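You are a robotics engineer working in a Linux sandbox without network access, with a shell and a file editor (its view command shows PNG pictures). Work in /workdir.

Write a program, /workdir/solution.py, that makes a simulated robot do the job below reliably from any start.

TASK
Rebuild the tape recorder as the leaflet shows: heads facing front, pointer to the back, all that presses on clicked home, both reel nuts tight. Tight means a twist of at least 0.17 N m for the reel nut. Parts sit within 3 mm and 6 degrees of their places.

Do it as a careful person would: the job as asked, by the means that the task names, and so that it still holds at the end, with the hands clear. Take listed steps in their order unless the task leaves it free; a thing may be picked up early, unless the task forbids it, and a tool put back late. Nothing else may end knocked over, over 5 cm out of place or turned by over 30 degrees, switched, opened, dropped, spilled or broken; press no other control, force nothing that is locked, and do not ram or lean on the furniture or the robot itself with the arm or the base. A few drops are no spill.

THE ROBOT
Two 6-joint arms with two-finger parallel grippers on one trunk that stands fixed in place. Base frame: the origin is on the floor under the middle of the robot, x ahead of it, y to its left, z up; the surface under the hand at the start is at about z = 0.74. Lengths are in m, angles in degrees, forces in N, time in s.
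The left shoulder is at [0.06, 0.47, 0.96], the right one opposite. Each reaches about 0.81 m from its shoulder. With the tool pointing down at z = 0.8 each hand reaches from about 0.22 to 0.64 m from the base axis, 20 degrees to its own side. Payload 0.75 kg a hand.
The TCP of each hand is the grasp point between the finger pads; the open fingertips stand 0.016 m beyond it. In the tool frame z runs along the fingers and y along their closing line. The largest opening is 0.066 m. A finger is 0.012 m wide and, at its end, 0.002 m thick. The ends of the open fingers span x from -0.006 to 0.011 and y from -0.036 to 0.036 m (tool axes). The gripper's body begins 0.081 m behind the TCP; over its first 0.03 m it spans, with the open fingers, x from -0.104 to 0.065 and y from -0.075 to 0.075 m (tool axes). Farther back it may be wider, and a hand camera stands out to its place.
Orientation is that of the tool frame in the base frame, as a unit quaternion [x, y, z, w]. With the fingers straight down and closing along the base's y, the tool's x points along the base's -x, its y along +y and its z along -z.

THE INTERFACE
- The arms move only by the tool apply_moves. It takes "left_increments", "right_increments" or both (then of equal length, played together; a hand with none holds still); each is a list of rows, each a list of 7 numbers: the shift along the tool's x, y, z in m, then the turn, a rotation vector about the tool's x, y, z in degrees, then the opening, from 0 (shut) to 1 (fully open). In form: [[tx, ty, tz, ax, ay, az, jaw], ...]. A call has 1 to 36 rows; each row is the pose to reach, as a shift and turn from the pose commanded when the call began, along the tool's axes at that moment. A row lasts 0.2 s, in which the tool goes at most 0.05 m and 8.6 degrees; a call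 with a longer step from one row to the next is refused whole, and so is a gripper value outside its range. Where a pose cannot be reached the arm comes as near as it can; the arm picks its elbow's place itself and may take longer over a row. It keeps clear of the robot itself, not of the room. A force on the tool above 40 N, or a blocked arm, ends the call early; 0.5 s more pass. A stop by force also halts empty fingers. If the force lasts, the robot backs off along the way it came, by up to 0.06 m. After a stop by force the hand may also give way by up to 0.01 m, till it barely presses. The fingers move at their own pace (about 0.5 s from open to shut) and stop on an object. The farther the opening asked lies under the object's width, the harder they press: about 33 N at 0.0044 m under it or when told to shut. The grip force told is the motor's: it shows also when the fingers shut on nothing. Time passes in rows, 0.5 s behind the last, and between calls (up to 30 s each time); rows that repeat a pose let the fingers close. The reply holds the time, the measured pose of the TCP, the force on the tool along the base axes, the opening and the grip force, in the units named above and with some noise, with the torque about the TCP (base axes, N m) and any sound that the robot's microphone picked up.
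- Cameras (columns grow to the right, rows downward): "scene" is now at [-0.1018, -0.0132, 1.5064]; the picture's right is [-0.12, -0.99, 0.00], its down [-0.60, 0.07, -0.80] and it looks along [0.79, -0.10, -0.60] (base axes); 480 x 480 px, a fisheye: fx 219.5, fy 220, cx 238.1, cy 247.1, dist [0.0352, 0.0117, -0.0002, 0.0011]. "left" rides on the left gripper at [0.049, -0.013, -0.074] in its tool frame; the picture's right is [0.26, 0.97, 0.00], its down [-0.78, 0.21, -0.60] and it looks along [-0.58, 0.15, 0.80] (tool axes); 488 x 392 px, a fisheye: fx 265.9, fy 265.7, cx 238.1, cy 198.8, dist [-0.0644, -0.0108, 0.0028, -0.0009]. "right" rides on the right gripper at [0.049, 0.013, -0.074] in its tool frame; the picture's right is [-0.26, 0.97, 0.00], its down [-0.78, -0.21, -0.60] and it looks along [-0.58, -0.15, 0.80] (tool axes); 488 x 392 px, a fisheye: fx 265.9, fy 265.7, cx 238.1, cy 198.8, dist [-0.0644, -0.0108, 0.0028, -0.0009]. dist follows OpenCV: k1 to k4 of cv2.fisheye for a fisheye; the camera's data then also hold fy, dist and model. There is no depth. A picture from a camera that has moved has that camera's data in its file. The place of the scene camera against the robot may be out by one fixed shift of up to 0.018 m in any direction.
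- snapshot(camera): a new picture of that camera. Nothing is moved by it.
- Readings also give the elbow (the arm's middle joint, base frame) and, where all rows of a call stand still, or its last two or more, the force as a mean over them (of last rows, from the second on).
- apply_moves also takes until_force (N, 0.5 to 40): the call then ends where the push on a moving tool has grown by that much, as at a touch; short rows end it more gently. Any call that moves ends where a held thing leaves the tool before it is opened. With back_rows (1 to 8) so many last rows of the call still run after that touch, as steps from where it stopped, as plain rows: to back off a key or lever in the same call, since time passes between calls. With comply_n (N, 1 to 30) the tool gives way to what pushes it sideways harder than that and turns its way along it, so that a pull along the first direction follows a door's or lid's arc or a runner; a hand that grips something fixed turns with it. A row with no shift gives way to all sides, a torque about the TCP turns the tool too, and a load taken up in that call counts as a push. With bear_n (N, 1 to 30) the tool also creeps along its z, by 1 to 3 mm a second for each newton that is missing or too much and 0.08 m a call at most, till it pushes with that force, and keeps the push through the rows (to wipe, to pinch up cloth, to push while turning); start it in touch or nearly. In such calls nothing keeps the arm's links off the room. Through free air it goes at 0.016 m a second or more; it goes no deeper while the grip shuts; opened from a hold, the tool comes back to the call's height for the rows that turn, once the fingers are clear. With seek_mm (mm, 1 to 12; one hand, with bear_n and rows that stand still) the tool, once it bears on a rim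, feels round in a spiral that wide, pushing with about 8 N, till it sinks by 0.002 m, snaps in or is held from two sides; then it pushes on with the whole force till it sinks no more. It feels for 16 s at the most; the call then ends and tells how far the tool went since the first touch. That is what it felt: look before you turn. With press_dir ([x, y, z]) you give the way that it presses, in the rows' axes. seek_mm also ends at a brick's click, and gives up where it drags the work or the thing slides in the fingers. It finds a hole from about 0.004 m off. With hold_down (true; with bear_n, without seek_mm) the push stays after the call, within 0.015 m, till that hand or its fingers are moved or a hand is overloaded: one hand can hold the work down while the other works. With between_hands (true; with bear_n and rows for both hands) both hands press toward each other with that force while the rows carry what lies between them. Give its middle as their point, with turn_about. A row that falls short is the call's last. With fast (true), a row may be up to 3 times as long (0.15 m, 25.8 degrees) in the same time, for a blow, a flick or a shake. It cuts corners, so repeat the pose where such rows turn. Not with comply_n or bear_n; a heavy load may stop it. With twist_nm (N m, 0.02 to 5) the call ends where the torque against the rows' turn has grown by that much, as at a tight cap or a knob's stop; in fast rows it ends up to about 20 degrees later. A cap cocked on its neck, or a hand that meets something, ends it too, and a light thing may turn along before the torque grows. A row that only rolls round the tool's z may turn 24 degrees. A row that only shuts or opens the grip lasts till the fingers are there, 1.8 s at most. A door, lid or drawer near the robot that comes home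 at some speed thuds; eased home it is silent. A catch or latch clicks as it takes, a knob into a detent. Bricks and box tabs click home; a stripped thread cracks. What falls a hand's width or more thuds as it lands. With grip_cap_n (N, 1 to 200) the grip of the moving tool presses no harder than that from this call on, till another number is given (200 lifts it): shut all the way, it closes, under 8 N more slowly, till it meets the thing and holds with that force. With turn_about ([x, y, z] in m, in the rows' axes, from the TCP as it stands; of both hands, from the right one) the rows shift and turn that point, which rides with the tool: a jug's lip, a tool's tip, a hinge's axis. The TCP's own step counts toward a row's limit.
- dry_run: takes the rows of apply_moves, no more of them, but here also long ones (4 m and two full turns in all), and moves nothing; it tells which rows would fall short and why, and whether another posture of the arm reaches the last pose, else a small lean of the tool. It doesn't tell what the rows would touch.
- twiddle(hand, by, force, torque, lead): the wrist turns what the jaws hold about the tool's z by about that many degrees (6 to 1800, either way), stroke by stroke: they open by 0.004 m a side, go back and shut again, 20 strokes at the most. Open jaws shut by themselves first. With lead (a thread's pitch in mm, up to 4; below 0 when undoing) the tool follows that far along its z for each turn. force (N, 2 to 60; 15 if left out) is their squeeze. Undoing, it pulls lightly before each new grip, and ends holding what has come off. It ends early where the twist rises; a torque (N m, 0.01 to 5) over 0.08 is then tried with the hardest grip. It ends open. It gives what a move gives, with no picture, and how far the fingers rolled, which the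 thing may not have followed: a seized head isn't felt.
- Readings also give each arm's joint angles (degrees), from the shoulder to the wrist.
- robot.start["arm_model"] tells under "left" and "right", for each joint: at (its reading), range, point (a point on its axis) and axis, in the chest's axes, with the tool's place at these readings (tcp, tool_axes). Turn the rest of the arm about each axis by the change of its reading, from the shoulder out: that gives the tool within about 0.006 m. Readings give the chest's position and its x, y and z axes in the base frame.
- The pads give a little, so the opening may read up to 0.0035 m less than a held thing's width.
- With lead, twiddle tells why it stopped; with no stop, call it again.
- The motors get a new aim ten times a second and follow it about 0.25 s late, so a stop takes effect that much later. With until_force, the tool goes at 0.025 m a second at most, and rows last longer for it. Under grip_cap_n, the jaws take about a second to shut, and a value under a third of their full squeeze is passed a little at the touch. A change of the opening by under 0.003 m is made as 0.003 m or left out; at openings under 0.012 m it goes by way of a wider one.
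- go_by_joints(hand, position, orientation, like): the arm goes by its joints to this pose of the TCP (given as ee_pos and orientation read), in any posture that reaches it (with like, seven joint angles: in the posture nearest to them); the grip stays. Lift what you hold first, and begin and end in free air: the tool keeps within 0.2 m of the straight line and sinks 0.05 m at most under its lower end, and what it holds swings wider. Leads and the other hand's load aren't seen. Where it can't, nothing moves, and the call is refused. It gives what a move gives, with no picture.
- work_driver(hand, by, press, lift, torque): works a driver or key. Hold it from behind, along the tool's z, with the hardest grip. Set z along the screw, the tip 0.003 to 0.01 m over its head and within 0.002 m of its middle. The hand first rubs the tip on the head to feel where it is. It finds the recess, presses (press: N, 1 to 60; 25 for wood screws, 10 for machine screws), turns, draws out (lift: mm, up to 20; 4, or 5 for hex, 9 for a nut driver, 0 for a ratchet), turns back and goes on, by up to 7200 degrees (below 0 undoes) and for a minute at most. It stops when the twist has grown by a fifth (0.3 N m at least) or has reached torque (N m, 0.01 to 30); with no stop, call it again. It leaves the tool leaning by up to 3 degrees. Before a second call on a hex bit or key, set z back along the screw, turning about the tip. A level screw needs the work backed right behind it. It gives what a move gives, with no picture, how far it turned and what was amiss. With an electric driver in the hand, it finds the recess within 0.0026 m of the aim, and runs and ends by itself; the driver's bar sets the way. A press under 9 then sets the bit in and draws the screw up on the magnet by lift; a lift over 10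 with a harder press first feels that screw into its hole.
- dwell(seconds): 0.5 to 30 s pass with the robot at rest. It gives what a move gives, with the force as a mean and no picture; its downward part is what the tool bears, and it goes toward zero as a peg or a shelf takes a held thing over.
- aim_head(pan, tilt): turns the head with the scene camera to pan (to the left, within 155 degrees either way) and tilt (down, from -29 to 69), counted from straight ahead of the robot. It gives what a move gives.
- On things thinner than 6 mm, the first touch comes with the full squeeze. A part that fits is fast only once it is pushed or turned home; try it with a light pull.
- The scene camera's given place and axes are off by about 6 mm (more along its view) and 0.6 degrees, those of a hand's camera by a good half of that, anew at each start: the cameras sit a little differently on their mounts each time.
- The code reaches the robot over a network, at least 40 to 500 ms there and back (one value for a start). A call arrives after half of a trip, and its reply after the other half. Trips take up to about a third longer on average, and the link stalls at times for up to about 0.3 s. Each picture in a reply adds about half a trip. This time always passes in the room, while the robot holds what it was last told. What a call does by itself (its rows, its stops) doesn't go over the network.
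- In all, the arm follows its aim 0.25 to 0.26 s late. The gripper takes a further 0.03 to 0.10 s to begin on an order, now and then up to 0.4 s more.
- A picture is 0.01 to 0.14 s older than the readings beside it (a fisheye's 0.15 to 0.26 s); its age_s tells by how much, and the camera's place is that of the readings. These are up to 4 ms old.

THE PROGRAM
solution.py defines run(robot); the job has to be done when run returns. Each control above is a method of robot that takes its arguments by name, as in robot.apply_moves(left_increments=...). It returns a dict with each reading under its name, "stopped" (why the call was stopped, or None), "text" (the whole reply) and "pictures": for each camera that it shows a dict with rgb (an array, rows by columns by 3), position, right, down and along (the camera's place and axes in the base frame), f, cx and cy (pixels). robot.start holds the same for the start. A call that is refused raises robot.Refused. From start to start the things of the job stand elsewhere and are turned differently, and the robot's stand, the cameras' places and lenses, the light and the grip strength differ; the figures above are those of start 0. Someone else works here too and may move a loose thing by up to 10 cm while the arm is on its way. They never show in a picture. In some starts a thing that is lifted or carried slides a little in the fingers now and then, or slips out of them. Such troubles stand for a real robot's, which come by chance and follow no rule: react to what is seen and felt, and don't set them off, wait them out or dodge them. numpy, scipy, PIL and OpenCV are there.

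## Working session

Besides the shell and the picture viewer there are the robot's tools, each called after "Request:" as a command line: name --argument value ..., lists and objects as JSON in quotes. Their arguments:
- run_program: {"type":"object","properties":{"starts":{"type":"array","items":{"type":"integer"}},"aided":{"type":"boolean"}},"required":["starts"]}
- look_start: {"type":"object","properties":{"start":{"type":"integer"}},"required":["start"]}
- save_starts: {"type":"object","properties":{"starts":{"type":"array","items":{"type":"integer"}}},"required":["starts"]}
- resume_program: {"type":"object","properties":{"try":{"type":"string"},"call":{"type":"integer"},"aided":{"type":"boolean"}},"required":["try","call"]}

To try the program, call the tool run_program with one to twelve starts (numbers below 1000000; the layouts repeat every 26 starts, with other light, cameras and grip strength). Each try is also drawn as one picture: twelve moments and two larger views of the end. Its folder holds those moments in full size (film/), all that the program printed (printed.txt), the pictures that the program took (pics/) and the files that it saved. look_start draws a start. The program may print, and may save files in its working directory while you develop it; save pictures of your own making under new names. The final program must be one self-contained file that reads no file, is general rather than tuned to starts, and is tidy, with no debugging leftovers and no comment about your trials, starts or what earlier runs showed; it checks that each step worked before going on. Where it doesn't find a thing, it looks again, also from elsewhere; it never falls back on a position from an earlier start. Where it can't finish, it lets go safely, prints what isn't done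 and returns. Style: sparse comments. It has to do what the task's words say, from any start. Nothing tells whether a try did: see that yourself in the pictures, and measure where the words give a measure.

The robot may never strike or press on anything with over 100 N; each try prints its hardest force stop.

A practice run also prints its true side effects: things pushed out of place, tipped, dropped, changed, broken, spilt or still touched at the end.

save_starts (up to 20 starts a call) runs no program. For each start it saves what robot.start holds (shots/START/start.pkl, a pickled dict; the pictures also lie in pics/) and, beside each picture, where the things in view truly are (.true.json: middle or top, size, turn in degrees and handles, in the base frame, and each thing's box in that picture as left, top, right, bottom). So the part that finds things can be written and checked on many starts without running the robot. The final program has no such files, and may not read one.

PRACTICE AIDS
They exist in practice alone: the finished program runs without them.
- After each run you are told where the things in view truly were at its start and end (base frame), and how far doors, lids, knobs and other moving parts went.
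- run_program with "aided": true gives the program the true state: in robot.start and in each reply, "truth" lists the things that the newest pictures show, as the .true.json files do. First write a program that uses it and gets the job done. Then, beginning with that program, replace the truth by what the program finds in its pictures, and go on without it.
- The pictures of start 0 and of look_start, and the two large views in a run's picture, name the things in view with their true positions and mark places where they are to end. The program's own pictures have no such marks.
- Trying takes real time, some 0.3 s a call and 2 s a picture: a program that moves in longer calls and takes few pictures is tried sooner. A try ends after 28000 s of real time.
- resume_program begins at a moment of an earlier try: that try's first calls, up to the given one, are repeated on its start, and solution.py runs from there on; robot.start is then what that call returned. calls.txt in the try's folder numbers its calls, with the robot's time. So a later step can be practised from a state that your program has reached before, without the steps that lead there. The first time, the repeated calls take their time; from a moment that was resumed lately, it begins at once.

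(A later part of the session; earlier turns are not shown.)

```bash
cd /workdir; cat src/geom.py src/models.py src/plan.py src/grips.py
```

```text
import time

import cv2
import numpy as np
from scipy import ndimage, optimize
from scipy.spatial.transform import Rotation

MM = 1e-3
DEG = np.pi / 180
X, Y, Z = np.eye(3)


# ---------------------------------------------------------------- poses

def unit(v):
    return v / np.maximum(np.linalg.norm(v, axis=-1, keepdims=True), 1e-12)


def wrap(a):
    return (a + np.pi) % (2 * np.pi) - np.pi


def turn(v):
    return cv2.Rodrigues(np.asarray(v, float))[0]


def turn_vector(R):
    return Rotation.from_matrix(R).as_rotvec()


def pose(p=(0, 0, 0), R=None):
    T = np.eye(4)
    T[:3, 3] = p
    if R is not None:
        T[:3, :3] = R
    return T


def inv(T):
    return pose(-T[:3, :3].T @ T[:3, 3], T[:3, :3].T)


def apply(T, p):
    return np.asarray(p) @ T[:3, :3].T + T[:3, 3]


def shifted(T, d):
    return pose(T[:3, 3] + d, T[:3, :3])


def nudged(T, d):
    """T shifted by d[:3] and turned about its own origin by d[3:], both in the outer axes."""
    return pose(T[:3, 3] + d[:3], turn(d[3:]) @ T[:3, :3])


def gap(A, B):
    """The nudge that takes A to B."""
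    return np.r_[B[:3, 3] - A[:3, 3], turn_vector(B[:3, :3] @ A[:3, :3].T)]


def angle(a, b):
    return np.arccos(np.clip(unit(a) @ unit(b), -1, 1))


# ---------------------------------------------------------------- the bench, in mm

# The bench frame has its origin on the mat under the middle of the deck, x away from the robot.
DECK = 68.0
TABLE = -11.6
MAT = (-197.7, 138.0, -388.5, 388.5)
BLOCK, RACK = 9.7, 9.6
HEAD_X, HEAD_Y = -49.0, (38.0, 8.0, -22.0)
COVER_AT = (-52.0, 8.0)
POSTS = ((-30.0, 116.0), (-30.0, -116.0), (-68.0, -80.0))
SHAFT = (-86.1, 112.0)
STANDS = ((65.5, 318.0), (65.5, -318.0))
SLOTS = ((-53.0, 252.5), (-53.0, 290.5), (-53.0, 328.5))
SPINDLES = ((52.2, 68.0), (52.2, -68.0))


def recorder():
    d = DECK
    s = [box(-110, 110, -140, 140, d - 1, d, CREAM), box(-115, 115, -145, 145, 3, d - 1, DARK, trust=0),
         box(-63.9, -39.5, -35.2, 51.1, d, d + BLOCK, GREY),
         box(-106, -80.3, -16.5, 32.5, d, d + 4.5, DARK), box(-103.3, -83, -14.1, 30.1, d + 4.5, d + 4.8, WHITE),
         round_bar(-49.4, -80, 5.8, d, d + 5.8, DARK), round_bar(-49.4, -80, 2.6, d, d + 27.7, STEEL),
         Solid(ring(*SHAFT, 7.1, d, 6), ring(*SHAFT, 7.1, d + 2.9, 6), BRASS), round_bar(*SHAFT, 2.9, d, d + 12.6, BRASS)]
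    for y, paint in zip(HEAD_Y, (DARK, RED, BLUE)):
        s += [round_bar(HEAD_X, y + k, 1.6, d + BLOCK, d + BLOCK + 0.03, BLACK) for k in (-4.5, 4.5)]
        s.append(box(-69.9, -66.1, y - 8, y + 8, d, d + 0.03, paint))
    steps = [(p, 3.8, 23, 2.9, 35.2) for p in SPINDLES] + [(p, 5.8, 12.2, 2.9, 33.9) for p in POSTS]
    steps += [((COVER_AT[0], COVER_AT[1] + k), 4.7, 18.7, 2.4, 26.9) for k in (-52.1, 52.1)]
    for p, r0, z0, r1, z1 in steps:
        s += [round_bar(*p, r0, d, d + z0, STEEL), round_bar(*p, r1, d + z0, d + z1, STEEL)]
    return s + [round_bar(*p, 9.9, d, d + 0.8, DARK) for p in SPINDLES]


BENCH = recorder() + [
    box(*MAT, TABLE, 0, WOOD, top=TEAL), box(-233, 460, -598, 598, -40, TABLE, WOOD, top=STONE, trust=0),
    box(-195.2, -178.9, -42.3, 42.3, 0, 0.05, WHITE), box(-66.3, -42.1, 238.5, 343, 0, RACK, WHITE, trust=0.3)]
BENCH += [round_bar(*p, 15, 0, 9, WHITE, trust=0) for p in STANDS]

SHEET = np.array([(0, -208, 0), (0, 208, 0), (140, 208, 272), (140, -208, 272)]) * MM
LEAFLET = [box(14 * i - 3, 150, -213, 213, 0, 27.6 * i + 22, WHITE) for i in range(11)]


def finger(s):
    """The finger on the tool's side s, with the gripper shut."""
    def section(z, x0, x1, y0, y1):
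        return [(x0, s * y0, z), (x1, s * y0, z), (x1, s * y1, z), (x0, s * y1, z)]
    tip, waist = section(16, -0.65, 9.24, -0.11, 1.67), section(-37.9, -20.31, 19.7, 5.4, 25.72)
    lobe = [ring(17.96, -49.5, 9.88, s * y, 20)[:, [0, 2, 1]] for y in (7.3, 26.58)]
    return [Solid(tip, waist, BLACK), Solid(waist, section(-55.9, -26.88, 21, 7.24, 27.7), BLACK),
            Solid(*lobe, BLACK, trust=0.5),
            Solid(section(-55.9, -26, 25, 8, 27), section(-85, -26, 25, 9, 27), BLACK, trust=0)]


FINGERS = (finger(1), finger(-1))
JAW = 0.066


def fingers(opening):
    return [(FINGERS[0], pose([0, opening / 2, 0])), (FINGERS[1], pose([0, -opening / 2, 0]))]


# ---------------------------------------------------------------- the parts, in mm, standing as they do when fitted

def spot(r, z, paint):
    return round_bar(0, 0, r, z - 0.03, z + 0.03, paint)


def head(paint):
    bulge = prism([(-8.6 - 3.5 * (1 - t * t), 7.5 * t) for t in np.linspace(-1, 1, 7)], 0.7, 16.5, STEEL)
    pins = [round_bar(0, y, 1.2, -9, 0, BRASS, n=8, trust=0.5) for y in (-4.5, 4.5)]
    return [box(-8.6, 6.1, -7.7, 7.7, 0, 17.6, paint), bulge] + pins


def reel(paint):
    def sector(r0, r1, a0, a1, z):
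        return prism([(r * np.cos(a), r * np.sin(a)) for r, a in ((r0, a0), (r1, a0), (r1, a1), (r0, a1))], z, z + 0.6, paint)
    s = [round_bar(0, 0, 21.9, 0, 10.5, paint, n=32), spot(5.3, 10.5, BLACK)]
    for z in (0, 9.9):
        s += [sector(44.3, 51.1, a * DEG, (a + 12) * DEG, z) for a in range(0, 360, 12)]
        s += [sector(20, 47, (a - 17.6) * DEG, (a + 17.6) * DEG, z) for a in (0, 120, 240)]
    return s


SHAPES = {
    'black head': head(DARK), 'red head': head(RED), 'blue head': head(BLUE),
    'cover': [box(-18.7, 18.7, -62, 62, 13, 15, DARK), box(-18.7, -16.7, -62, 62, 0, 13, DARK),
              box(16.7, 18.7, -62, 62, 0, 13, DARK), box(-3.1, 3.1, -56, 56, 15, 15.3, WHITE)],
    'pinch roller': [round_bar(0, 0, 13, 0, 13.7, DARK), round_bar(0, 0, 6.5, -0.03, 13.73, BRASS),
                     round_bar(0, 0, 3.7, -0.06, 13.76, BLACK)],
    'guide roller': [round_bar(0, 0, 9.75, z, z + 1.6, STEEL) for z in (0, 12.2)]
    + [round_bar(0, 0, 7.8, 1.6, 12.2, STEEL), round_bar(0, 0, 3.6, -0.03, 13.83, BLACK)],
    'cap': [round_bar(0, 0, 7.35, 0, 9.9, CREAM), spot(3.2, 0, GREY)],
    'knob': [round_bar(0, 0, 13.4, 0, 1.8, DARK), round_bar(0, 0, 11, 1.8, 17.1, DARK),
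             spot(3.3, 0, BLACK), box(0.5, 11.3, -0.9, 0.9, 2.5, 17.4, WHITE)],
    'platform': [round_bar(0, 0, 26.1, 0, 10, STEEL), round_bar(0, 0, 25.7, 10, 12.3, DARK),
                 spot(4.25, 12.3, BLACK)],
    'red reel': reel(RED) + [round_bar(0, 0, 28, 0.6, 9.9, TAPE, n=32)], 'silver reel': reel(STEEL),
    'nut': [round_bar(0, 0, 12.2, 4.2, 13.9, DARK), round_bar(0, 0, 7.5, 0, 4.2, DARK, trust=0.3),
            spot(3.25, 13.9, BLACK)]}
BULKS = {**SHAPES, **dict.fromkeys(('red reel', 'silver reel'), [round_bar(0, 0, 51.1, 0, 10.5, STEEL)])}
POINTS = {kind: np.vstack([s.points for s in solids]) for kind, solids in SHAPES.items()}
MIDDLES = {kind: solids[0].middle * [1, 1, 0] + Z * POINTS[kind][:, 2].max() / 2 for kind, solids in SHAPES.items()}
MIDDLES['red reel'] = MIDDLES['silver reel']
RADII = {kind: np.linalg.norm(POINTS[kind] - MIDDLES[kind], axis=1).max() for kind in SHAPES}


def seat(p, z):
    return pose(np.array([*p, DECK + z]) * MM)


# The leaflet's order: the kind, its seats, how far above its seat it meets its post (mm), and whether it clicks home.
STEPS = [(kind, [seat((HEAD_X, y), BLOCK)], 9.0, True) for kind, y in zip(('black head', 'red head', 'blue head'), HEAD_Y)] + [
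    ('cover', [seat(COVER_AT, 18.4)], 8.5, True), ('pinch roller', [seat(POSTS[2], 12.2)], 21.7, False),
    ('guide roller', [seat(p, 12.2) for p in POSTS[:2]], 21.7, False), ('cap', [seat(p, 26.4) for p in POSTS], 7.5, True),
    ('knob', [seat(SHAFT, 3.2)], 9.4, True), ('platform', [seat(p, 0.8) for p in SPINDLES], 34.4, True),
    ('red reel', [seat(SPINDLES[0], 13.1)], 22.1, False), ('silver reel', [seat(SPINDLES[1], 13.1)], 22.1, False),
    ('nut', [seat(p, 23.6) for p in SPINDLES], 11.6, False)]


# ---------------------------------------------------------------- room for the hand

PAD = np.array([4.3, 0, 13.5]) * MM
DOWN = np.diag([-1.0, 1, -1])


def facing(heading, lean=0.0):
    """Tool axes: fingers down, leaning forward along the heading, the camera behind them."""
    return about_z(heading) @ about_y(-lean) @ DOWN


def hull_points(a, b, step):
    """Points on the skin between two rectangles (z, x0, x1, y0, y1), in mm."""
    points = []
    for t in np.linspace(0, 1, int(abs(a[0] - b[0]) / step) + 2):
        z, x0, x1, y0, y1 = np.array(a) + (np.array(b) - a) * t
        x, y = np.meshgrid(np.linspace(x0, x1, int((x1 - x0) / step) + 2), np.linspace(y0, y1, int((y1 - y0) / step) + 2))
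        skin = np.ones(x.shape, bool)
        skin[1:-1, 1:-1] = t == 0
        points.append(np.c_[x[skin], y[skin], np.full(skin.sum(), z)])
    return np.vstack(points) * MM


TIP_POINTS = hull_points((16, -0.6, 9.2, 0, 1.7), (0, -6.5, 12.3, 1.6, 8.8), 3.5)
SHANK_POINTS = np.vstack([hull_points((-4, -8, 13, 2, 10.6), (-38, -20.3, 19.7, 5.4, 25.7), 6),
                          hull_points((-40, -21, 28, 6, 27), (-70, -28, 28, 7, 28), 9)])
BODY_POINTS = np.vstack([hull_points((-70, 43, 65, -26, 26), (-92, 43, 65, -26, 26), 9),
                         hull_points((-75, -26, 20, -75, 75), (-102, -26, 20, -75, 75), 12),
                         hull_points((-97, -105, -30, -23, 23), (-135, -105, -30, -23, 23), 12),
                         hull_points((-135, -40, 40, -35, 35), (-230, -40, 40, -35, 35), 24)])


def both_sides(points, opening):
    points = points + [0, opening / 2, 0]
    return np.vstack([points, points * [1, -1, 1]])


class Relief:
    """The height of all that stands on the table, per millimetre, widened by three margins."""

    corner, size = np.array([-0.42, -0.64]), (800, 1280)

    def __init__(self, placed):
        z = np.full(self.size, TABLE * MM, np.float32)
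        for p in sorted((apply(T, s.points) for solids, T in placed for s in solids), key=lambda p: p[:, 2].max()):
            cells = ((p[:, :2] - self.corner) / MM).round().astype(np.int32)[:, ::-1]
            cv2.fillConvexPoly(z, cv2.convexHull(np.ascontiguousarray(cells)), float(p[:, 2].max()))
        self.maps = [cv2.dilate(z, cv2.getStructuringElement(cv2.MORPH_ELLIPSE, (k, k))) for k in (3, 9)]
        self.maps.append(cv2.dilate(z, np.ones((25, 25), np.uint8)))

    def height(self, points, margin):
        i = np.clip(((points[..., :2] - self.corner) / MM + 0.5).astype(int), 0, np.array(self.size) - 1)
        return self.maps[margin][i[..., 0], i[..., 1]]

    def room(self, tools, points, margin):
        """For each tool pose, the least height of these tool points over the relief."""
        p = points @ np.swapaxes(tools[..., :3, :3], -1, -2) + tools[..., None, :3, 3]
        return (p[..., 2] - self.height(p, margin)).min(-1)


def posture_cost(arm, tools):
    """What it costs the arm to stand at these poses; infinite where it can't, or can't rise from them."""
    q = arm.joints(tools)
    above = tools.copy()
    above[..., 2, 3] += 0.04
    free = np.minimum(q - JOINT_LOW, JOINT_HIGH - q) / DEG
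    cost = np.clip(1 - free / [15, 16, 24, 15, 17, 12], 0, 1) ** 2 @ [1, 1.5, 2.2, 1, 1.3, 0.8] + 0.1 * q[..., 3] ** 2 + 0.03 * q[..., 5] ** 2
    return np.where((free > 0).all(-1) & arm.reaches(above, 3 * DEG), cost, np.inf)


def room_cost(relief, tools, opening):
    """What it costs to have the hand at these poses for lack of room; infinite where it would hit something."""
    tips, shanks = both_sides(TIP_POINTS, opening), both_sides(SHANK_POINTS, opening)
    cost = np.where(relief.room(tools, tips, 0) > -0.0003, 0.0, np.inf)
    for points, margin, least, ample, price in (
            (shanks, 0, 0.001, 0.001, 0), (BODY_POINTS, 0, 0.003, 0.016, 0.6), (BODY_POINTS, 1, -1, 0.008, 2.5),
            (np.vstack([tips, shanks]), 1, -1, 0, 0.6), (BODY_POINTS, 2, -1, 0.008, 0.6)):
        live = np.isfinite(cost)
        room = relief.room(tools[live], points, margin)
        cost[live] += np.where(room < least, np.inf, price * np.clip((ample - room) / 0.008, 0, 1))
    return cost


def paced(path, tools, step):
    """Joint readings at even steps along a path, easing in and out."""
    length = np.maximum(np.linalg.norm(np.diff(tools[:, :3, 3], axis=0), axis=1) / step,
                        np.abs(np.diff(path, axis=0)).max(1) / (6.5 * DEG))
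    s = np.r_[0, np.cumsum(length + 1e-6)]
    speed = np.minimum(1, 0.35 * np.minimum(np.arange(1, int(s[-1]) + 5), np.arange(int(s[-1]) + 4, 0, -1)))
    at = np.cumsum(speed) * s[-1] / speed.sum()
    return np.stack([np.interp(at, s, path[:, j]) for j in range(6)], 1)


def route(arm, goal, relief, outline, step, margin=0.014):
    """Joint readings to the goal: straight up, over all that is in the way, and straight down."""
    def rise(T):
        lift = np.clip(margin - relief.room(T, outline, 2), 0, 0.12)
        tools = np.array([shifted(T, Z * h) for h in np.linspace(0, lift, int(lift / 0.005) + 1)])
        return arm.joints(tools[:max(1, np.cumprod(arm.reaches(tools, 8 * DEG)).sum())])
    up, down = rise(arm.place(arm.q)), rise(nudged(goal, -arm.drift))
    if np.isnan(down).any():
        raise Trouble('the %s hand cannot reach its goal' % arm.name)
    up[0] = arm.q
    n = int(np.abs(down[-1] - up[-1]).max() / DEG) + 2
    cruise = np.linspace(up[-1], down[-1], n)
    way = np.cumsum(np.linalg.norm(np.diff([arm.place(q)[:3, 3] for q in [cruise[0], *cruise]], axis=0), axis=1))
    ramp, lift = 2 * np.maximum(np.abs(way - way[:, None]) - 0.02, 0), np.zeros(n)
    for _ in range(25):
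        raised = cruise - np.outer(lift, np.eye(6)[1])
        short = margin - 0.004 - relief.room(np.array([arm.place(q) for q in raised]), outline, 2)
        if short.max() < 0:
            break
        lift = (lift + np.where(short > 0, np.clip(short, 0.008, 0.03), 0) - ramp).max(1)
    path = np.vstack([up, raised, down[::-1]])
    return paced(path, np.array([arm.place(q) for q in path]), step)


# ---------------------------------------------------------------- choosing grips

# Where the fingers can take each kind: heading (degrees), middle and width (mm).
HOLDS = {
    **dict.fromkeys(HEADS, [(a, (-1.2, 0, 10.5), 15.4) for a in (0, 180)] + [(a, (-3, 0, 10.5), 18.2) for a in (90, 270)]),
    'cover': [(a, (0, 0, 7.5), 37.4) for a in (90, 270)], 'pinch roller': [(0, (0, 0, 7), 26)],
    'guide roller': [(0, (0, 0, 7), 19.5)], 'cap': [(0, (0, 0, 6), 14.7)], 'knob': [(0, (0, 0, 9.5), 22)],
    'platform': [(0, (0, 0, 6.5), 52.2)], 'nut': [(0, (0, 0, 9), 24.4)],
    **{kind: [(a + b, (*ring(0, 0, 2.5, 0, 1, a * DEG)[0, :2], 6), width) for a in (0, 120, 240) for b in (0, 180)]
       for kind, width in zip(REELS, (56, 43.8))}}
ROUND = [kind for kind in HOLDS if len(HOLDS[kind]) == 1]
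PICK_GAP, DROP_GAP = 0.011, 0.007
REGRIP_COST = 2.0


def spins(n, first=0.0):
    return np.array([pose(R=about_z(first + 2 * np.pi * i / n)) for i in range(n)])


def grips_of(kind, cramped):
    """Tool poses in the part's frame, the widths that they hold and their cost; off-centre ones too if cramped."""
    holds = [(about_z(a * DEG), middle, width, 0) for a, middle, width in HOLDS[kind]]
    if RADII[kind] < 0.025:
        low, high = POINTS[kind][:, 2].min() / MM, POINTS[kind][:, 2].max() / MM
        holds.append((turn(X * np.pi / 2), (0, 0, (low + high) / 2), high - low, 1.0))
    elif kind == 'cover' and cramped:
        holds += [(R @ turn(X * a * DEG), (0, 0, 9), width, 2.0) for R, _, width, _ in holds for a in (14, -14)]
    offsets = [(0, 0, 0)] + cramped * [(x, 0, z) for x, z in ((0, 3), (3.5, 0), (-3.5, 0), (3.5, 3), (-3.5, 3))]
    leans = [facing(0, a * DEG) for a in range(-180, 180, 5)]
    table = [(pose(np.array(middle) * MM - R @ L @ (PAD + np.array(d) * MM), R @ L), width * MM, cost + 0.25 * np.linalg.norm(d))
             for R, middle, width, cost in holds for d in offsets for L in leans]
    return [np.array(column) for column in zip(*table)]


def handling(arm, frames, grips, widths, relief, slack):
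    """The cost of holding a part at each of these poses by each grip."""
    upward = frames[:, None, 2:3, :3] @ grips[:, :3, :3]
    i, j = np.nonzero((upward[..., 0, 2] < -0.15) & (np.abs(upward[..., 0, 1]) < 0.65))
    tools = frames[i] @ grips[j]
    cost = posture_cost(arm, tools) + (np.arccos(-tools[:, 2, 2].clip(-1, 1)) / (45 * DEG)) ** 2 + 8 * tools[:, 2, 1] ** 2
    cost += 1.5 * (1 + tools[:, 2, :3] @ arm.gaze) ** 2
    for width in np.unique(widths):
        live = np.isfinite(cost) & (widths[j] == width)
        cost[live] += room_cost(relief, tools[live], min(width + slack, JAW))
    table = np.full(upward.shape[:2], np.inf)
    table[i, j] = cost
    return table


def free_spots(kind, relief, between):
    """Level places where a part can be put down; `between` is the y that both arms reach equally."""
    grid = np.stack(np.meshgrid(np.arange(-0.17, 0.125, 0.01), np.arange(-0.36, 0.365, 0.01), [0]), -1).reshape(-1, 3)
    around = grid[:, None] + np.vstack([ring(0, 0, r, 0, 24) for r in np.linspace(0, min(RADII[kind], 0.027) + 0.012, 8)])
    heights = relief.height(around, 1)
    grid[:, 2] = heights.max(1)
    grid = grid[np.ptp(heights, axis=1) < 0.0002]
    wishes = [(-0.155, between + d, 0) for d in (0, 0.07, -0.07)]
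    wishes += [(x, s * y, 0) for x, y in ((-0.13, 0.22), (-0.02, 0.21), (-0.12, 0.32)) for s in (1, -1)]
    if kind in HEADS:
        wishes += [(x, y, DECK * MM) for x, y in ((-0.09, 0.06), (-0.09, -0.045), (0.005, 0.118), (0.005, -0.118))]
    spots = []
    for wish in wishes:
        level = grid[np.abs(grid[:, 2] - wish[2]) < 0.0002]
        if len(level):
            spots.append(level[np.linalg.norm(level - wish, axis=1).argmin()])
    return np.unique(spots, axis=0)


def layovers(kind, spots, relief):
    """Poses in which a part can be left, as groups of equivalent frames."""
    if kind in HEADS:
        ways = [[S[:3, :3] @ turn(X * a * DEG)] for a in (90, -90, 180) for S in spins(24)]
    elif kind not in ROUND:
        ways = [[S[:3, :3]] for S in spins(24)]
    else:
        ways = [spins(24)[:, :3, :3]]
        if RADII[kind] < 0.02:
            ways += [S[:3, :3] @ about_y(np.pi / 2) @ spins(4)[:, :3, :3] for S in spins(12)]
    groups = [[resting(kind, R, p[2] / MM, p, Z) for R in way] for p in spots for way in ways]
    if RADII[kind] > 0.03:
        sole = POINTS[kind] * [1.08, 1.08, 0]
        sole = (sole[::3, None] + (sole[None, ::5] - sole[::3, None]) * np.linspace(0, 1, 9)[:, None, None, None]).reshape(-1, 3)
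        groups = [g for g in groups if np.ptp(relief.height(apply(g[0], sole), 1)) < 0.0002]
    return np.array([T for g in groups for T in g]).reshape(-1, 4, 4), np.cumsum([0] + [len(g) for g in groups])[:-1]


def plan_move(arms, part, seats, relief, between, whim, cramped=False):
    """The next pick and place toward one of the seats: arm, grasp, release, width, and whether it ends seated."""
    kind, T = part.kind, part.T
    grips, widths, extra = grips_of(kind, cramped)
    turns = spins(24, np.arctan2(T[2, 1], T[2, 0])) if kind in ROUND else spins(1)
    here = T @ turns
    ends = turns if kind == 'knob' else spins(1 if kind in HEADS else 2 if kind == 'cover' else 24)
    there = np.concatenate([seat @ ends for seat in seats])
    start = np.array([handling(arm, here, grips, widths, relief, DROP_GAP if cramped else PICK_GAP) for arm in arms]) + extra
    start += whim((2, 1, len(grips)))
    used = (extra < 0.1) | np.isfinite(start).any((0, 1))
    grips, widths, extra, start = grips[used], widths[used], extra[used], start[..., used]
    goal = np.array([handling(arm, there, grips, widths, relief, DROP_GAP) for arm in arms]) + 2 * extra
    goal += whim((2, 1, len(grips))) + 1.5 * (1 + grips[:, 2, 2])
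    direct = start + (goal if kind == 'knob' else goal.min(1, keepdims=True))
    a, k, g = np.unravel_index(direct.argmin(), direct.shape)
    cost = np.inf if kind == 'knob' and part.tilt > 50 * DEG else direct.min()
    move = arms[a], here[k] @ grips[g], there[k if kind == 'knob' else goal[a, :, g].argmin()] @ grips[g], widths[g], True
    if cost > REGRIP_COST + goal.min() + start.min():
        frames, first = layovers(kind, free_spots(kind, relief, between), relief)
        if len(first):
            each = np.array([handling(arm, frames, grips, widths, relief, PICK_GAP) for arm in arms])
            rest = np.minimum.reduceat(each, first, axis=1) + whim((1, len(first), 1))
            onward = goal.min(1)
            for _ in range(3):
                value = REGRIP_COST + (rest + onward[:, None] + extra).min((0, 2))
                onward = np.minimum(onward, (rest + value[:, None]).min(1))
            total = start.min(1)[:, None] + rest + value[:, None]
            if total.min() < cost:
                cost = total.min()
                a, n, g = np.unravel_index(total.argmin(), total.shape)
                frame = frames[first[n] + each[a, first[n]:np.r_[first, len(frames)][n + 1], g].argmin()]
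                move = arms[a], here[start[a, :, g].argmin()] @ grips[g], frame @ grips[g], widths[g], False
    if np.isfinite(cost):
        print('   plan %s cost %.1f %s %s w %.0f' % (kind, cost, move[0].name, 'SEAT' if move[4] else 'rest', move[3] / MM), describe(move[1]), '->', describe(move[2]), 'cramped' * cramped)  #D
        return (*move, DROP_GAP if cramped else PICK_GAP)
    if cramped:
        raise Trouble('no hand can take the %s to its place' % kind)
    return plan_move(arms, part, seats, relief, between, whim, True)
```

```bash
cd /workdir; cat src/solids.py src/locate.py
```

```text
# ---------------------------------------------------------------- shapes

# The colour of a level face, then how far its brightness and its tint vary with the light.
PAINTS = np.array([
    (24, 21, 16, 0.55, 0.2), (80, 71, 63, 0.3, 0.035), (135, 118, 92, 0.35, 0.07), (232, 221, 184, 0.18, 0.07),
    (212, 205, 186, 0.28, 0.06), (100, 141, 131, 0.25, 0.06), (187, 171, 151, 0.25, 0.04), (240, 185, 120, 0.4, 0.1),
    (190, 68, 54, 0.38, 0.24), (100, 122, 178, 0.3, 0.11), (128, 77, 52, 0.4, 0.2), (190, 185, 168, 0.45, 0.08),
    (135, 110, 55, 0.45, 0.19)])
BLACK, DARK, GREY, CREAM, WHITE, TEAL, STONE, WOOD, RED, BLUE, TAPE, STEEL, BRASS = range(len(PAINTS))


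class Solid:
    """A convex solid between two rings of points, given in mm."""

    def __init__(self, low, high, paint, top=None, trust=1.0):
        low, high = np.asarray(low, float) * MM, np.asarray(high, float) * MM
        n = len(low)
        i, j = np.arange(n), np.roll(np.arange(n), -1)
        self.points = np.vstack([low, high])
        self.middle = self.points.mean(0)
        self.radius = np.linalg.norm(self.points - self.middle, axis=1).max()
        normals = unit(np.vstack([np.cross(high[j] - low, high - low[j]) * 1e6,
                                  np.cross(low, low[j]).sum(0) * 1e6, np.cross(high, high[j]).sum(0) * 1e6]))
        centres = np.vstack([(low + low[j] + high + high[j]) / 4, low.mean(0), high.mean(0)])
        self.normals = normals * np.sign(((centres - self.middle) * normals).sum(1))[:, None]
        self.offsets = (self.normals * centres).sum(1)
        self.ends = np.vstack([np.c_[i, j], np.c_[i, j] + n, np.c_[j, j + n]])
        self.faces = np.vstack([np.c_[i, i * 0 + n], np.c_[i, i * 0 + n + 1], np.c_[i, j]])
        self.sharp = (self.normals[self.faces[:, 0]] * self.normals[self.faces[:, 1]]).sum(1) < 0.85
        self.paints, self.trust = np.array([paint] * (n + 1) + [paint if top is None else top]), trust


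def ring(x, y, r, z, n, phase=0.0):
    a = phase + np.arange(n) * 2 * np.pi / n
    return np.c_[x + r * np.cos(a), y + r * np.sin(a), np.full(n, z)]


def round_bar(x, y, r, z0, z1, paint, r1=None, n=None, **kw):
    n = n or (16 if r < 5 else 24 if r < 15 else 48)
    k = 1 + (np.pi / n) ** 2 / 3
    return Solid(ring(x, y, r * k, z0, n), ring(x, y, (r1 or r) * k, z1, n), paint, **kw)


def prism(outline, z0, z1, paint, **kw):
    return Solid([(*p, z0) for p in outline], [(*p, z1) for p in outline], paint, **kw)


def box(x0, x1, y0, y1, z0, z1, paint, **kw):
    return prism([(x0, y0), (x1, y0), (x1, y1), (x0, y1)], z0, z1, paint, **kw)


def cast(origin, rays, placed):
    """Depth, steepness, paint and owner (index into placed, -1 for none) of what each ray meets first."""
    depth, owner = np.full(len(rays), np.inf), np.full(len(rays), -1)
    steep, paint = np.zeros(len(rays)), np.full(len(rays), -1)
    for k, (solids, T) in enumerate(placed):
        o, d = (origin - T[:3, 3]) @ T[:3, :3], rays @ T[:3, :3]
        for s in solids:
            m = s.middle - o
            far = m @ m - s.radius ** 2
            near = np.flatnonzero(d @ m > np.sqrt(far)) if far > 0 else np.arange(len(d))
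            if not len(near):
                continue
            rate = d[near] @ s.normals.T
            rate[np.abs(rate) < 1e-9] = 1e-9
            t = (s.offsets - s.normals @ o) / rate
            entry = np.where(rate < 0, t, -np.inf)
            face, t0 = entry.argmax(1), entry.max(1)
            hit = (t0 > 0) & (t0 < np.where(rate > 0, t, np.inf).min(1)) & (t0 < depth[near])
            near, face = near[hit], face[hit]
            depth[near], owner[near], paint[near] = t0[hit], k, s.paints[face]
            steep[near] = np.minimum(1 - s.normals[face] @ T[2, :3], 1.2)
    return depth, steep, paint, owner


# ---------------------------------------------------------------- pictures

class View:
    """One fisheye picture and the pose T of its camera (x right, y down, z along)."""

    def __init__(self, picture):
        self.image = cv2.GaussianBlur(picture['rgb'].astype(np.float32), (0, 0), 0.5)
        self.f = np.array([picture['f'], picture['fy']])
        self.c = np.array([picture['cx'], picture['cy']])
        self.k = np.r_[np.asarray(picture['dist'])[::-1], 1.0]
        u, _, vt = np.linalg.svd(np.c_[picture['right'], picture['down'], picture['along']])
        self.T = pose(picture['position'], u @ vt)
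        self.riders = []

    def project(self, points, T=None):
        T = self.T if T is None else T
        p = (points - T[:3, 3]) @ T[:3, :3]
        r = np.hypot(p[..., 0], p[..., 1]) + 1e-12
        t = np.arctan2(r, p[..., 2])
        d = np.where(t < 1.4, t * np.polyval(self.k, t * t), t * 5)
        return p[..., :2] * (d / r)[..., None] * self.f + self.c

    def rays(self, uv):
        m = (np.asarray(uv, float) - self.c) / self.f
        d = np.linalg.norm(m, axis=-1) + 1e-12
        table = np.linspace(0, 1.4, 700)
        t = np.interp(d, table * np.polyval(self.k, table ** 2), table)
        return np.concatenate([m * (np.sin(t) / d)[..., None], np.cos(t)[..., None]], -1) @ self.T[:3, :3].T

    def inside(self, uv, margin=3):
        h, w = self.image.shape[:2]
        u, v = uv[..., 0], uv[..., 1]
        return ((u > margin) & (u < w - 1 - margin) & (v > margin) & (v < h - 1 - margin)
                & (np.linalg.norm(uv - self.c, axis=-1) < self.f[0] * LENS_CIRCLE - margin))

    def sample(self, uv):
        flat = np.asarray(uv, np.float32).reshape(-1, uv.shape[-2], 2)
        out = cv2.remap(self.image, flat[..., 0], flat[..., 1], cv2.INTER_LINEAR, borderMode=cv2.BORDER_REPLICATE)
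        return out.reshape(*uv.shape[:-1], 3)

    def carried(self):
        """What rides with the camera, placed in the world."""
        return [(solids, self.T @ T) for solids, T in self.riders]


LENS_CIRCLE = 1.0


class Edges:
    """Points on the edges that some solids should show in a view, and the picture's edges near them."""

    def __init__(self, view, sought, others, reach, spacing=3.0):
        self.view = view
        eye = view.T[:3, 3]
        a, b, trust, source = [], [], [], []
        for k, (solids, T) in enumerate(sought):
            o = (eye - T[:3, 3]) @ T[:3, :3]
            for j, s in enumerate(solids):
                front = (s.normals @ o > s.offsets)[s.faces]
                shown = np.flatnonzero(((front[:, 0] != front[:, 1]) | (front[:, 0] & s.sharp)) & (s.trust > 0))
                ends = apply(T, s.points)[s.ends[shown]]
                a.append(ends[:, 0]), b.append(ends[:, 1]), trust.append(np.full(len(shown), s.trust))
                source.append(np.c_[shown * 0 + k, shown * 0 + j, shown])
        a, b, trust, source = (np.concatenate(v) for v in (a, b, trust, source))
        along = unit(b - a)
        nearest = a + along * np.clip(((eye - a) * along).sum(1), 0, np.linalg.norm(b - a, axis=1))[:, None]
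        pixels = np.linalg.norm(b - a, axis=1) / np.linalg.norm(nearest - eye, axis=1) * view.f[0]
        count = np.clip(np.ceil(pixels / spacing), 1, 400).astype(int)
        e = np.repeat(np.arange(len(a)), count)
        part = (np.arange(len(e)) - np.repeat(np.cumsum(count) - count, count) + 0.5) / count[e]
        points = a[e] + (b - a)[e] * part[:, None]
        uv = view.project(points)
        step = (view.project(points + along[e] * 1e-4) - uv) * 1e4 * (np.linalg.norm(b - a, axis=1) / count)[e, None]
        keep = view.inside(uv)
        e, part, points, uv, step = e[keep], part[keep], points[keep], uv[keep], step[keep]
        normal = unit(step[:, ::-1] * [1, -1])
        n = len(uv)
        rays = view.rays(np.vstack([uv, uv - 1.2 * normal, uv + 1.2 * normal]))
        depth, steep, paint, owner = (a.reshape(3, n) for a in cast(eye, rays, sought + others))
        colour, depth = PAINTS[paint, :3] * np.exp(-0.7 * steep[..., None]), np.minimum(depth, 9)
        distance = np.linalg.norm(points - eye, axis=1)
        change = colour[2] - colour[1]
        vague = ((paint[1:] >= STEEL) | (owner[1:] < 0)).any(0)
        hidden = (depth[0] < distance - 0.0012) | ((owner[1:] >= len(sought)) & (depth[1:] < distance - 0.01)).any(0)
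        flush = np.abs(depth[1] - depth[2]) < 0.004
        contrast = np.linalg.norm(change, axis=1)
        keep = ~hidden & ((contrast > 12) | (vague & ~flush))
        self.points, self.uv, self.normal = points[keep], uv[keep], normal[keep]
        self.source, self.part = source[e][keep], part[keep]
        self.weight = (trust[e] * np.minimum(np.linalg.norm(step, axis=1) / 3, 1) * np.where(vague, 0.5, 1))[keep]
        self.change, self.vague = change[keep], vague[keep]
        self.search(reach)

    def search(self, reach):
        if not len(self.uv):
            self.offset = self.strength = np.zeros((0, 1))
            return
        s = np.arange(-reach - 2, reach + 3.0)
        line = self.uv[:, None] + s[:, None] * self.normal[:, None]
        side = self.normal[:, None, ::-1] * [0.8, -0.8]
        profile = (self.view.sample(line) + self.view.sample(line + side) + self.view.sample(line - side)) / 3
        slope = (profile[:, 2:] - profile[:, :-2]) / 2
        r = np.where(self.vague[:, None], np.linalg.norm(slope, axis=2), (slope * unit(self.change)[:, None]).sum(2))
        before, peak, after = r[:, :-2], r[:, 1:-1], r[:, 2:]
        found = (peak > before) & (peak >= after) & (peak > 2.5) & self.view.inside(line[:, 2:-2], 2)
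        self.offset = s[2:-2] + np.clip(0.5 * (after - before) / np.maximum(2 * peak - before - after, 1e-6), -1, 1)
        due = np.where(self.vague, 20, np.clip(0.2 * np.linalg.norm(self.change, axis=1), 6, 30))
        self.strength = np.where(found, np.minimum(peak / due[:, None], 1) ** 2, 0)

    def pull(self, moved, width):
        """For points moved along their normals: where the nearby picture edges lie, and how much they count."""
        w = self.strength * np.exp(-0.5 * ((self.offset - moved[:, None]) / width) ** 2)
        total = w.sum(1)
        return (w * self.offset).sum(1) / (total + 1e-9), self.weight * total / (total + 0.1)

    def support(self, width=1.0):
        """The weight of the edges that the picture bears out."""
        return float(self.weight @ (self.strength * np.exp(-0.5 * (self.offset / width) ** 2)).max(1, initial=0))

    def slopes(self, pivot):
        """Pixels along the normal for a nudge of the points about the pivot."""
        g = np.stack([((self.view.project(self.points + 1e-5 * d) - self.uv) * self.normal).sum(1) for d in np.eye(3)], 1)
        return np.c_[g, np.cross(self.points - pivot, g)] * 1e5


def best_nudge(edge_sets, pivot, stiffness, home, widths):
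    """The nudge about the pivot that lays the edges on the pictures, held toward `home` by `stiffness`."""
    slopes = [e.slopes(pivot) for e in edge_sets]
    d = np.zeros(6)
    for width in widths:
        H, g = stiffness.copy(), stiffness @ home
        for e, J in zip(edge_sets, slopes):
            aim, w = e.pull(J @ d, width)
            w = w / max(1.0, (width / 2) ** 2)
            H += J.T @ (J * w[:, None])
            g += J.T @ (w * aim)
        d = np.linalg.solve(H, g)
    return d, H


def spring(shift, twist, axes=np.eye(3)):
    """Stiffness for spreads in mm and degrees along the given axes."""
    K = np.zeros((6, 6))
    K[:3, :3] = axes @ np.diag(np.ones(3) / (np.asarray(shift) * MM) ** 2) @ axes.T
    K[3:, 3:] = axes @ np.diag(np.ones(3) / (np.asarray(twist) * DEG) ** 2) @ axes.T
    return K


# ---------------------------------------------------------------- finding the bench

def mat_colour(rgb):
    """From 0 to 1: how much a colour is that of the teal mat."""
    r, g, b = np.moveaxis(rgb + 12, -1, 0)
    return np.clip((np.minimum(g, b * 1.12) / r - 1.12) / 0.2, 0, 1)


def mat_samples(eye, hiders=()):
    """Points in and round the mat, with +1 where the eye should see the mat and -1 where not."""
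    x, y = np.meshgrid(np.arange(-0.25, 0.2, 0.012), np.arange(-0.45, 0.45, 0.012))
    points = np.c_[x.ravel(), y.ravel(), np.zeros(x.size)]
    rays = unit(points - eye)
    on_mat = cast(eye, rays, [(BENCH, np.eye(4))])[2] == TEAL
    free = cast(eye, rays, list(hiders))[3] < 0
    return points[free], np.where(on_mat, 1.0, -1.0)[free]


def mat_agreement(view, teal, points, signs, cameras):
    scores = []
    for T in cameras:
        uv = view.project(points, T)
        seen = view.inside(uv)
        u, v = uv[seen].round().astype(int).T
        scores.append(teal[v, u] @ signs[seen])
    return np.array(scores)


def find_bench(view):
    """The bench frame in the base frame, roughly, from the scene camera."""
    teal = cv2.GaussianBlur(mat_colour(view.image), (0, 0), 1.5) - 0.3
    best = np.array([0.5, 0.0, 0.0])
    for span, n in (((0.2, 0.3, 0.0), (11, 15, 1)), ((0.04, 0.04, 0.3), (5, 5, 9)), ((0.02, 0.02, 0.06), (7, 7, 7))):
        grid = np.stack(np.meshgrid(*[np.linspace(-s, s, k) for s, k in zip(span, n)]), -1).reshape(-1, 3) + best
        frames = [pose([x, y, 0.751], about_z(a)) for x, y, a in np.vstack([best, grid])]
        points, signs = mat_samples((inv(frames[0]) @ view.T)[:3, 3])
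        best = grid[mat_agreement(view, teal, points, signs, [inv(F) @ view.T for F in frames[1:]]).argmax()]
    return pose([*best[:2], 0.751], about_z(best[2]))


def rough_camera(view):
    """Turn a camera that is several degrees off until the mat lies where it should."""
    h, w = view.image.shape[:2]
    uv = np.stack(np.meshgrid(np.arange(0, w, 4), np.arange(0, h, 4)), -1)
    free = cast(view.T[:3, 3], view.rays(uv.reshape(-1, 2)), view.carried())[3].reshape(uv.shape[:2]) < 0
    teal = cv2.GaussianBlur(mat_colour(view.image) - 0.4, (0, 0), 2) * cv2.resize(free.astype(np.float32), (w, h))
    points, signs = mat_samples(view.T[:3, 3])
    for span in (7.5, 2.5):
        steps = np.linspace(-span, span, 7) * DEG
        turns = np.stack(np.meshgrid(steps, steps, steps), -1).reshape(-1, 3)
        cameras = [nudged(view.T, np.r_[0, 0, 0, t]) for t in turns]
        view.T = cameras[mat_agreement(view, teal, points, signs, cameras).argmax()]


def fit_camera(view, guess, spread, known, others, reach):
    """Move the camera until the bench and the known parts lie on the picture. Gives the stiffness and the support."""
    stiffness = np.linalg.inv(spread)
    while True:
        edges = Edges(view, [(BENCH, np.eye(4))] + known, others + view.carried(), reach)
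        d, H = best_nudge([edges], view.T[:3, 3], stiffness, -gap(view.T, guess), reach * np.array([0.5, 0.35, 0.25]))
        edges.offset = edges.offset - (edges.slopes(view.T[:3, 3]) @ d)[:, None]
        view.T = nudged(view.T, -d)
        if reach <= 4:
            view.edges = edges
            return H - stiffness, edges.support() / max(edges.weight.sum(), 20)
        reach = max(4, int(reach * 0.55))


def locate(arm, view, known=(), others=()):
    """Fix the camera's place from the picture and let the arm learn from it."""
    guess, _, spread = arm.expected()
    unsure = np.sqrt(np.trace(spread[3:, 3:])) * view.f[0]
    before = view.T
    for wide in (unsure > 8, True):
        view.T = before
        if wide:
            rough_camera(view)
        reach = 24 if wide else int(np.clip(3 * unsure, 7, 24))
        gained, support = fit_camera(view, guess, spread, list(known), list(others), reach)
        if support > 0.5:
            arm.learn(view.T, gained)
            return support
    view.T = before
    return 0.0
```

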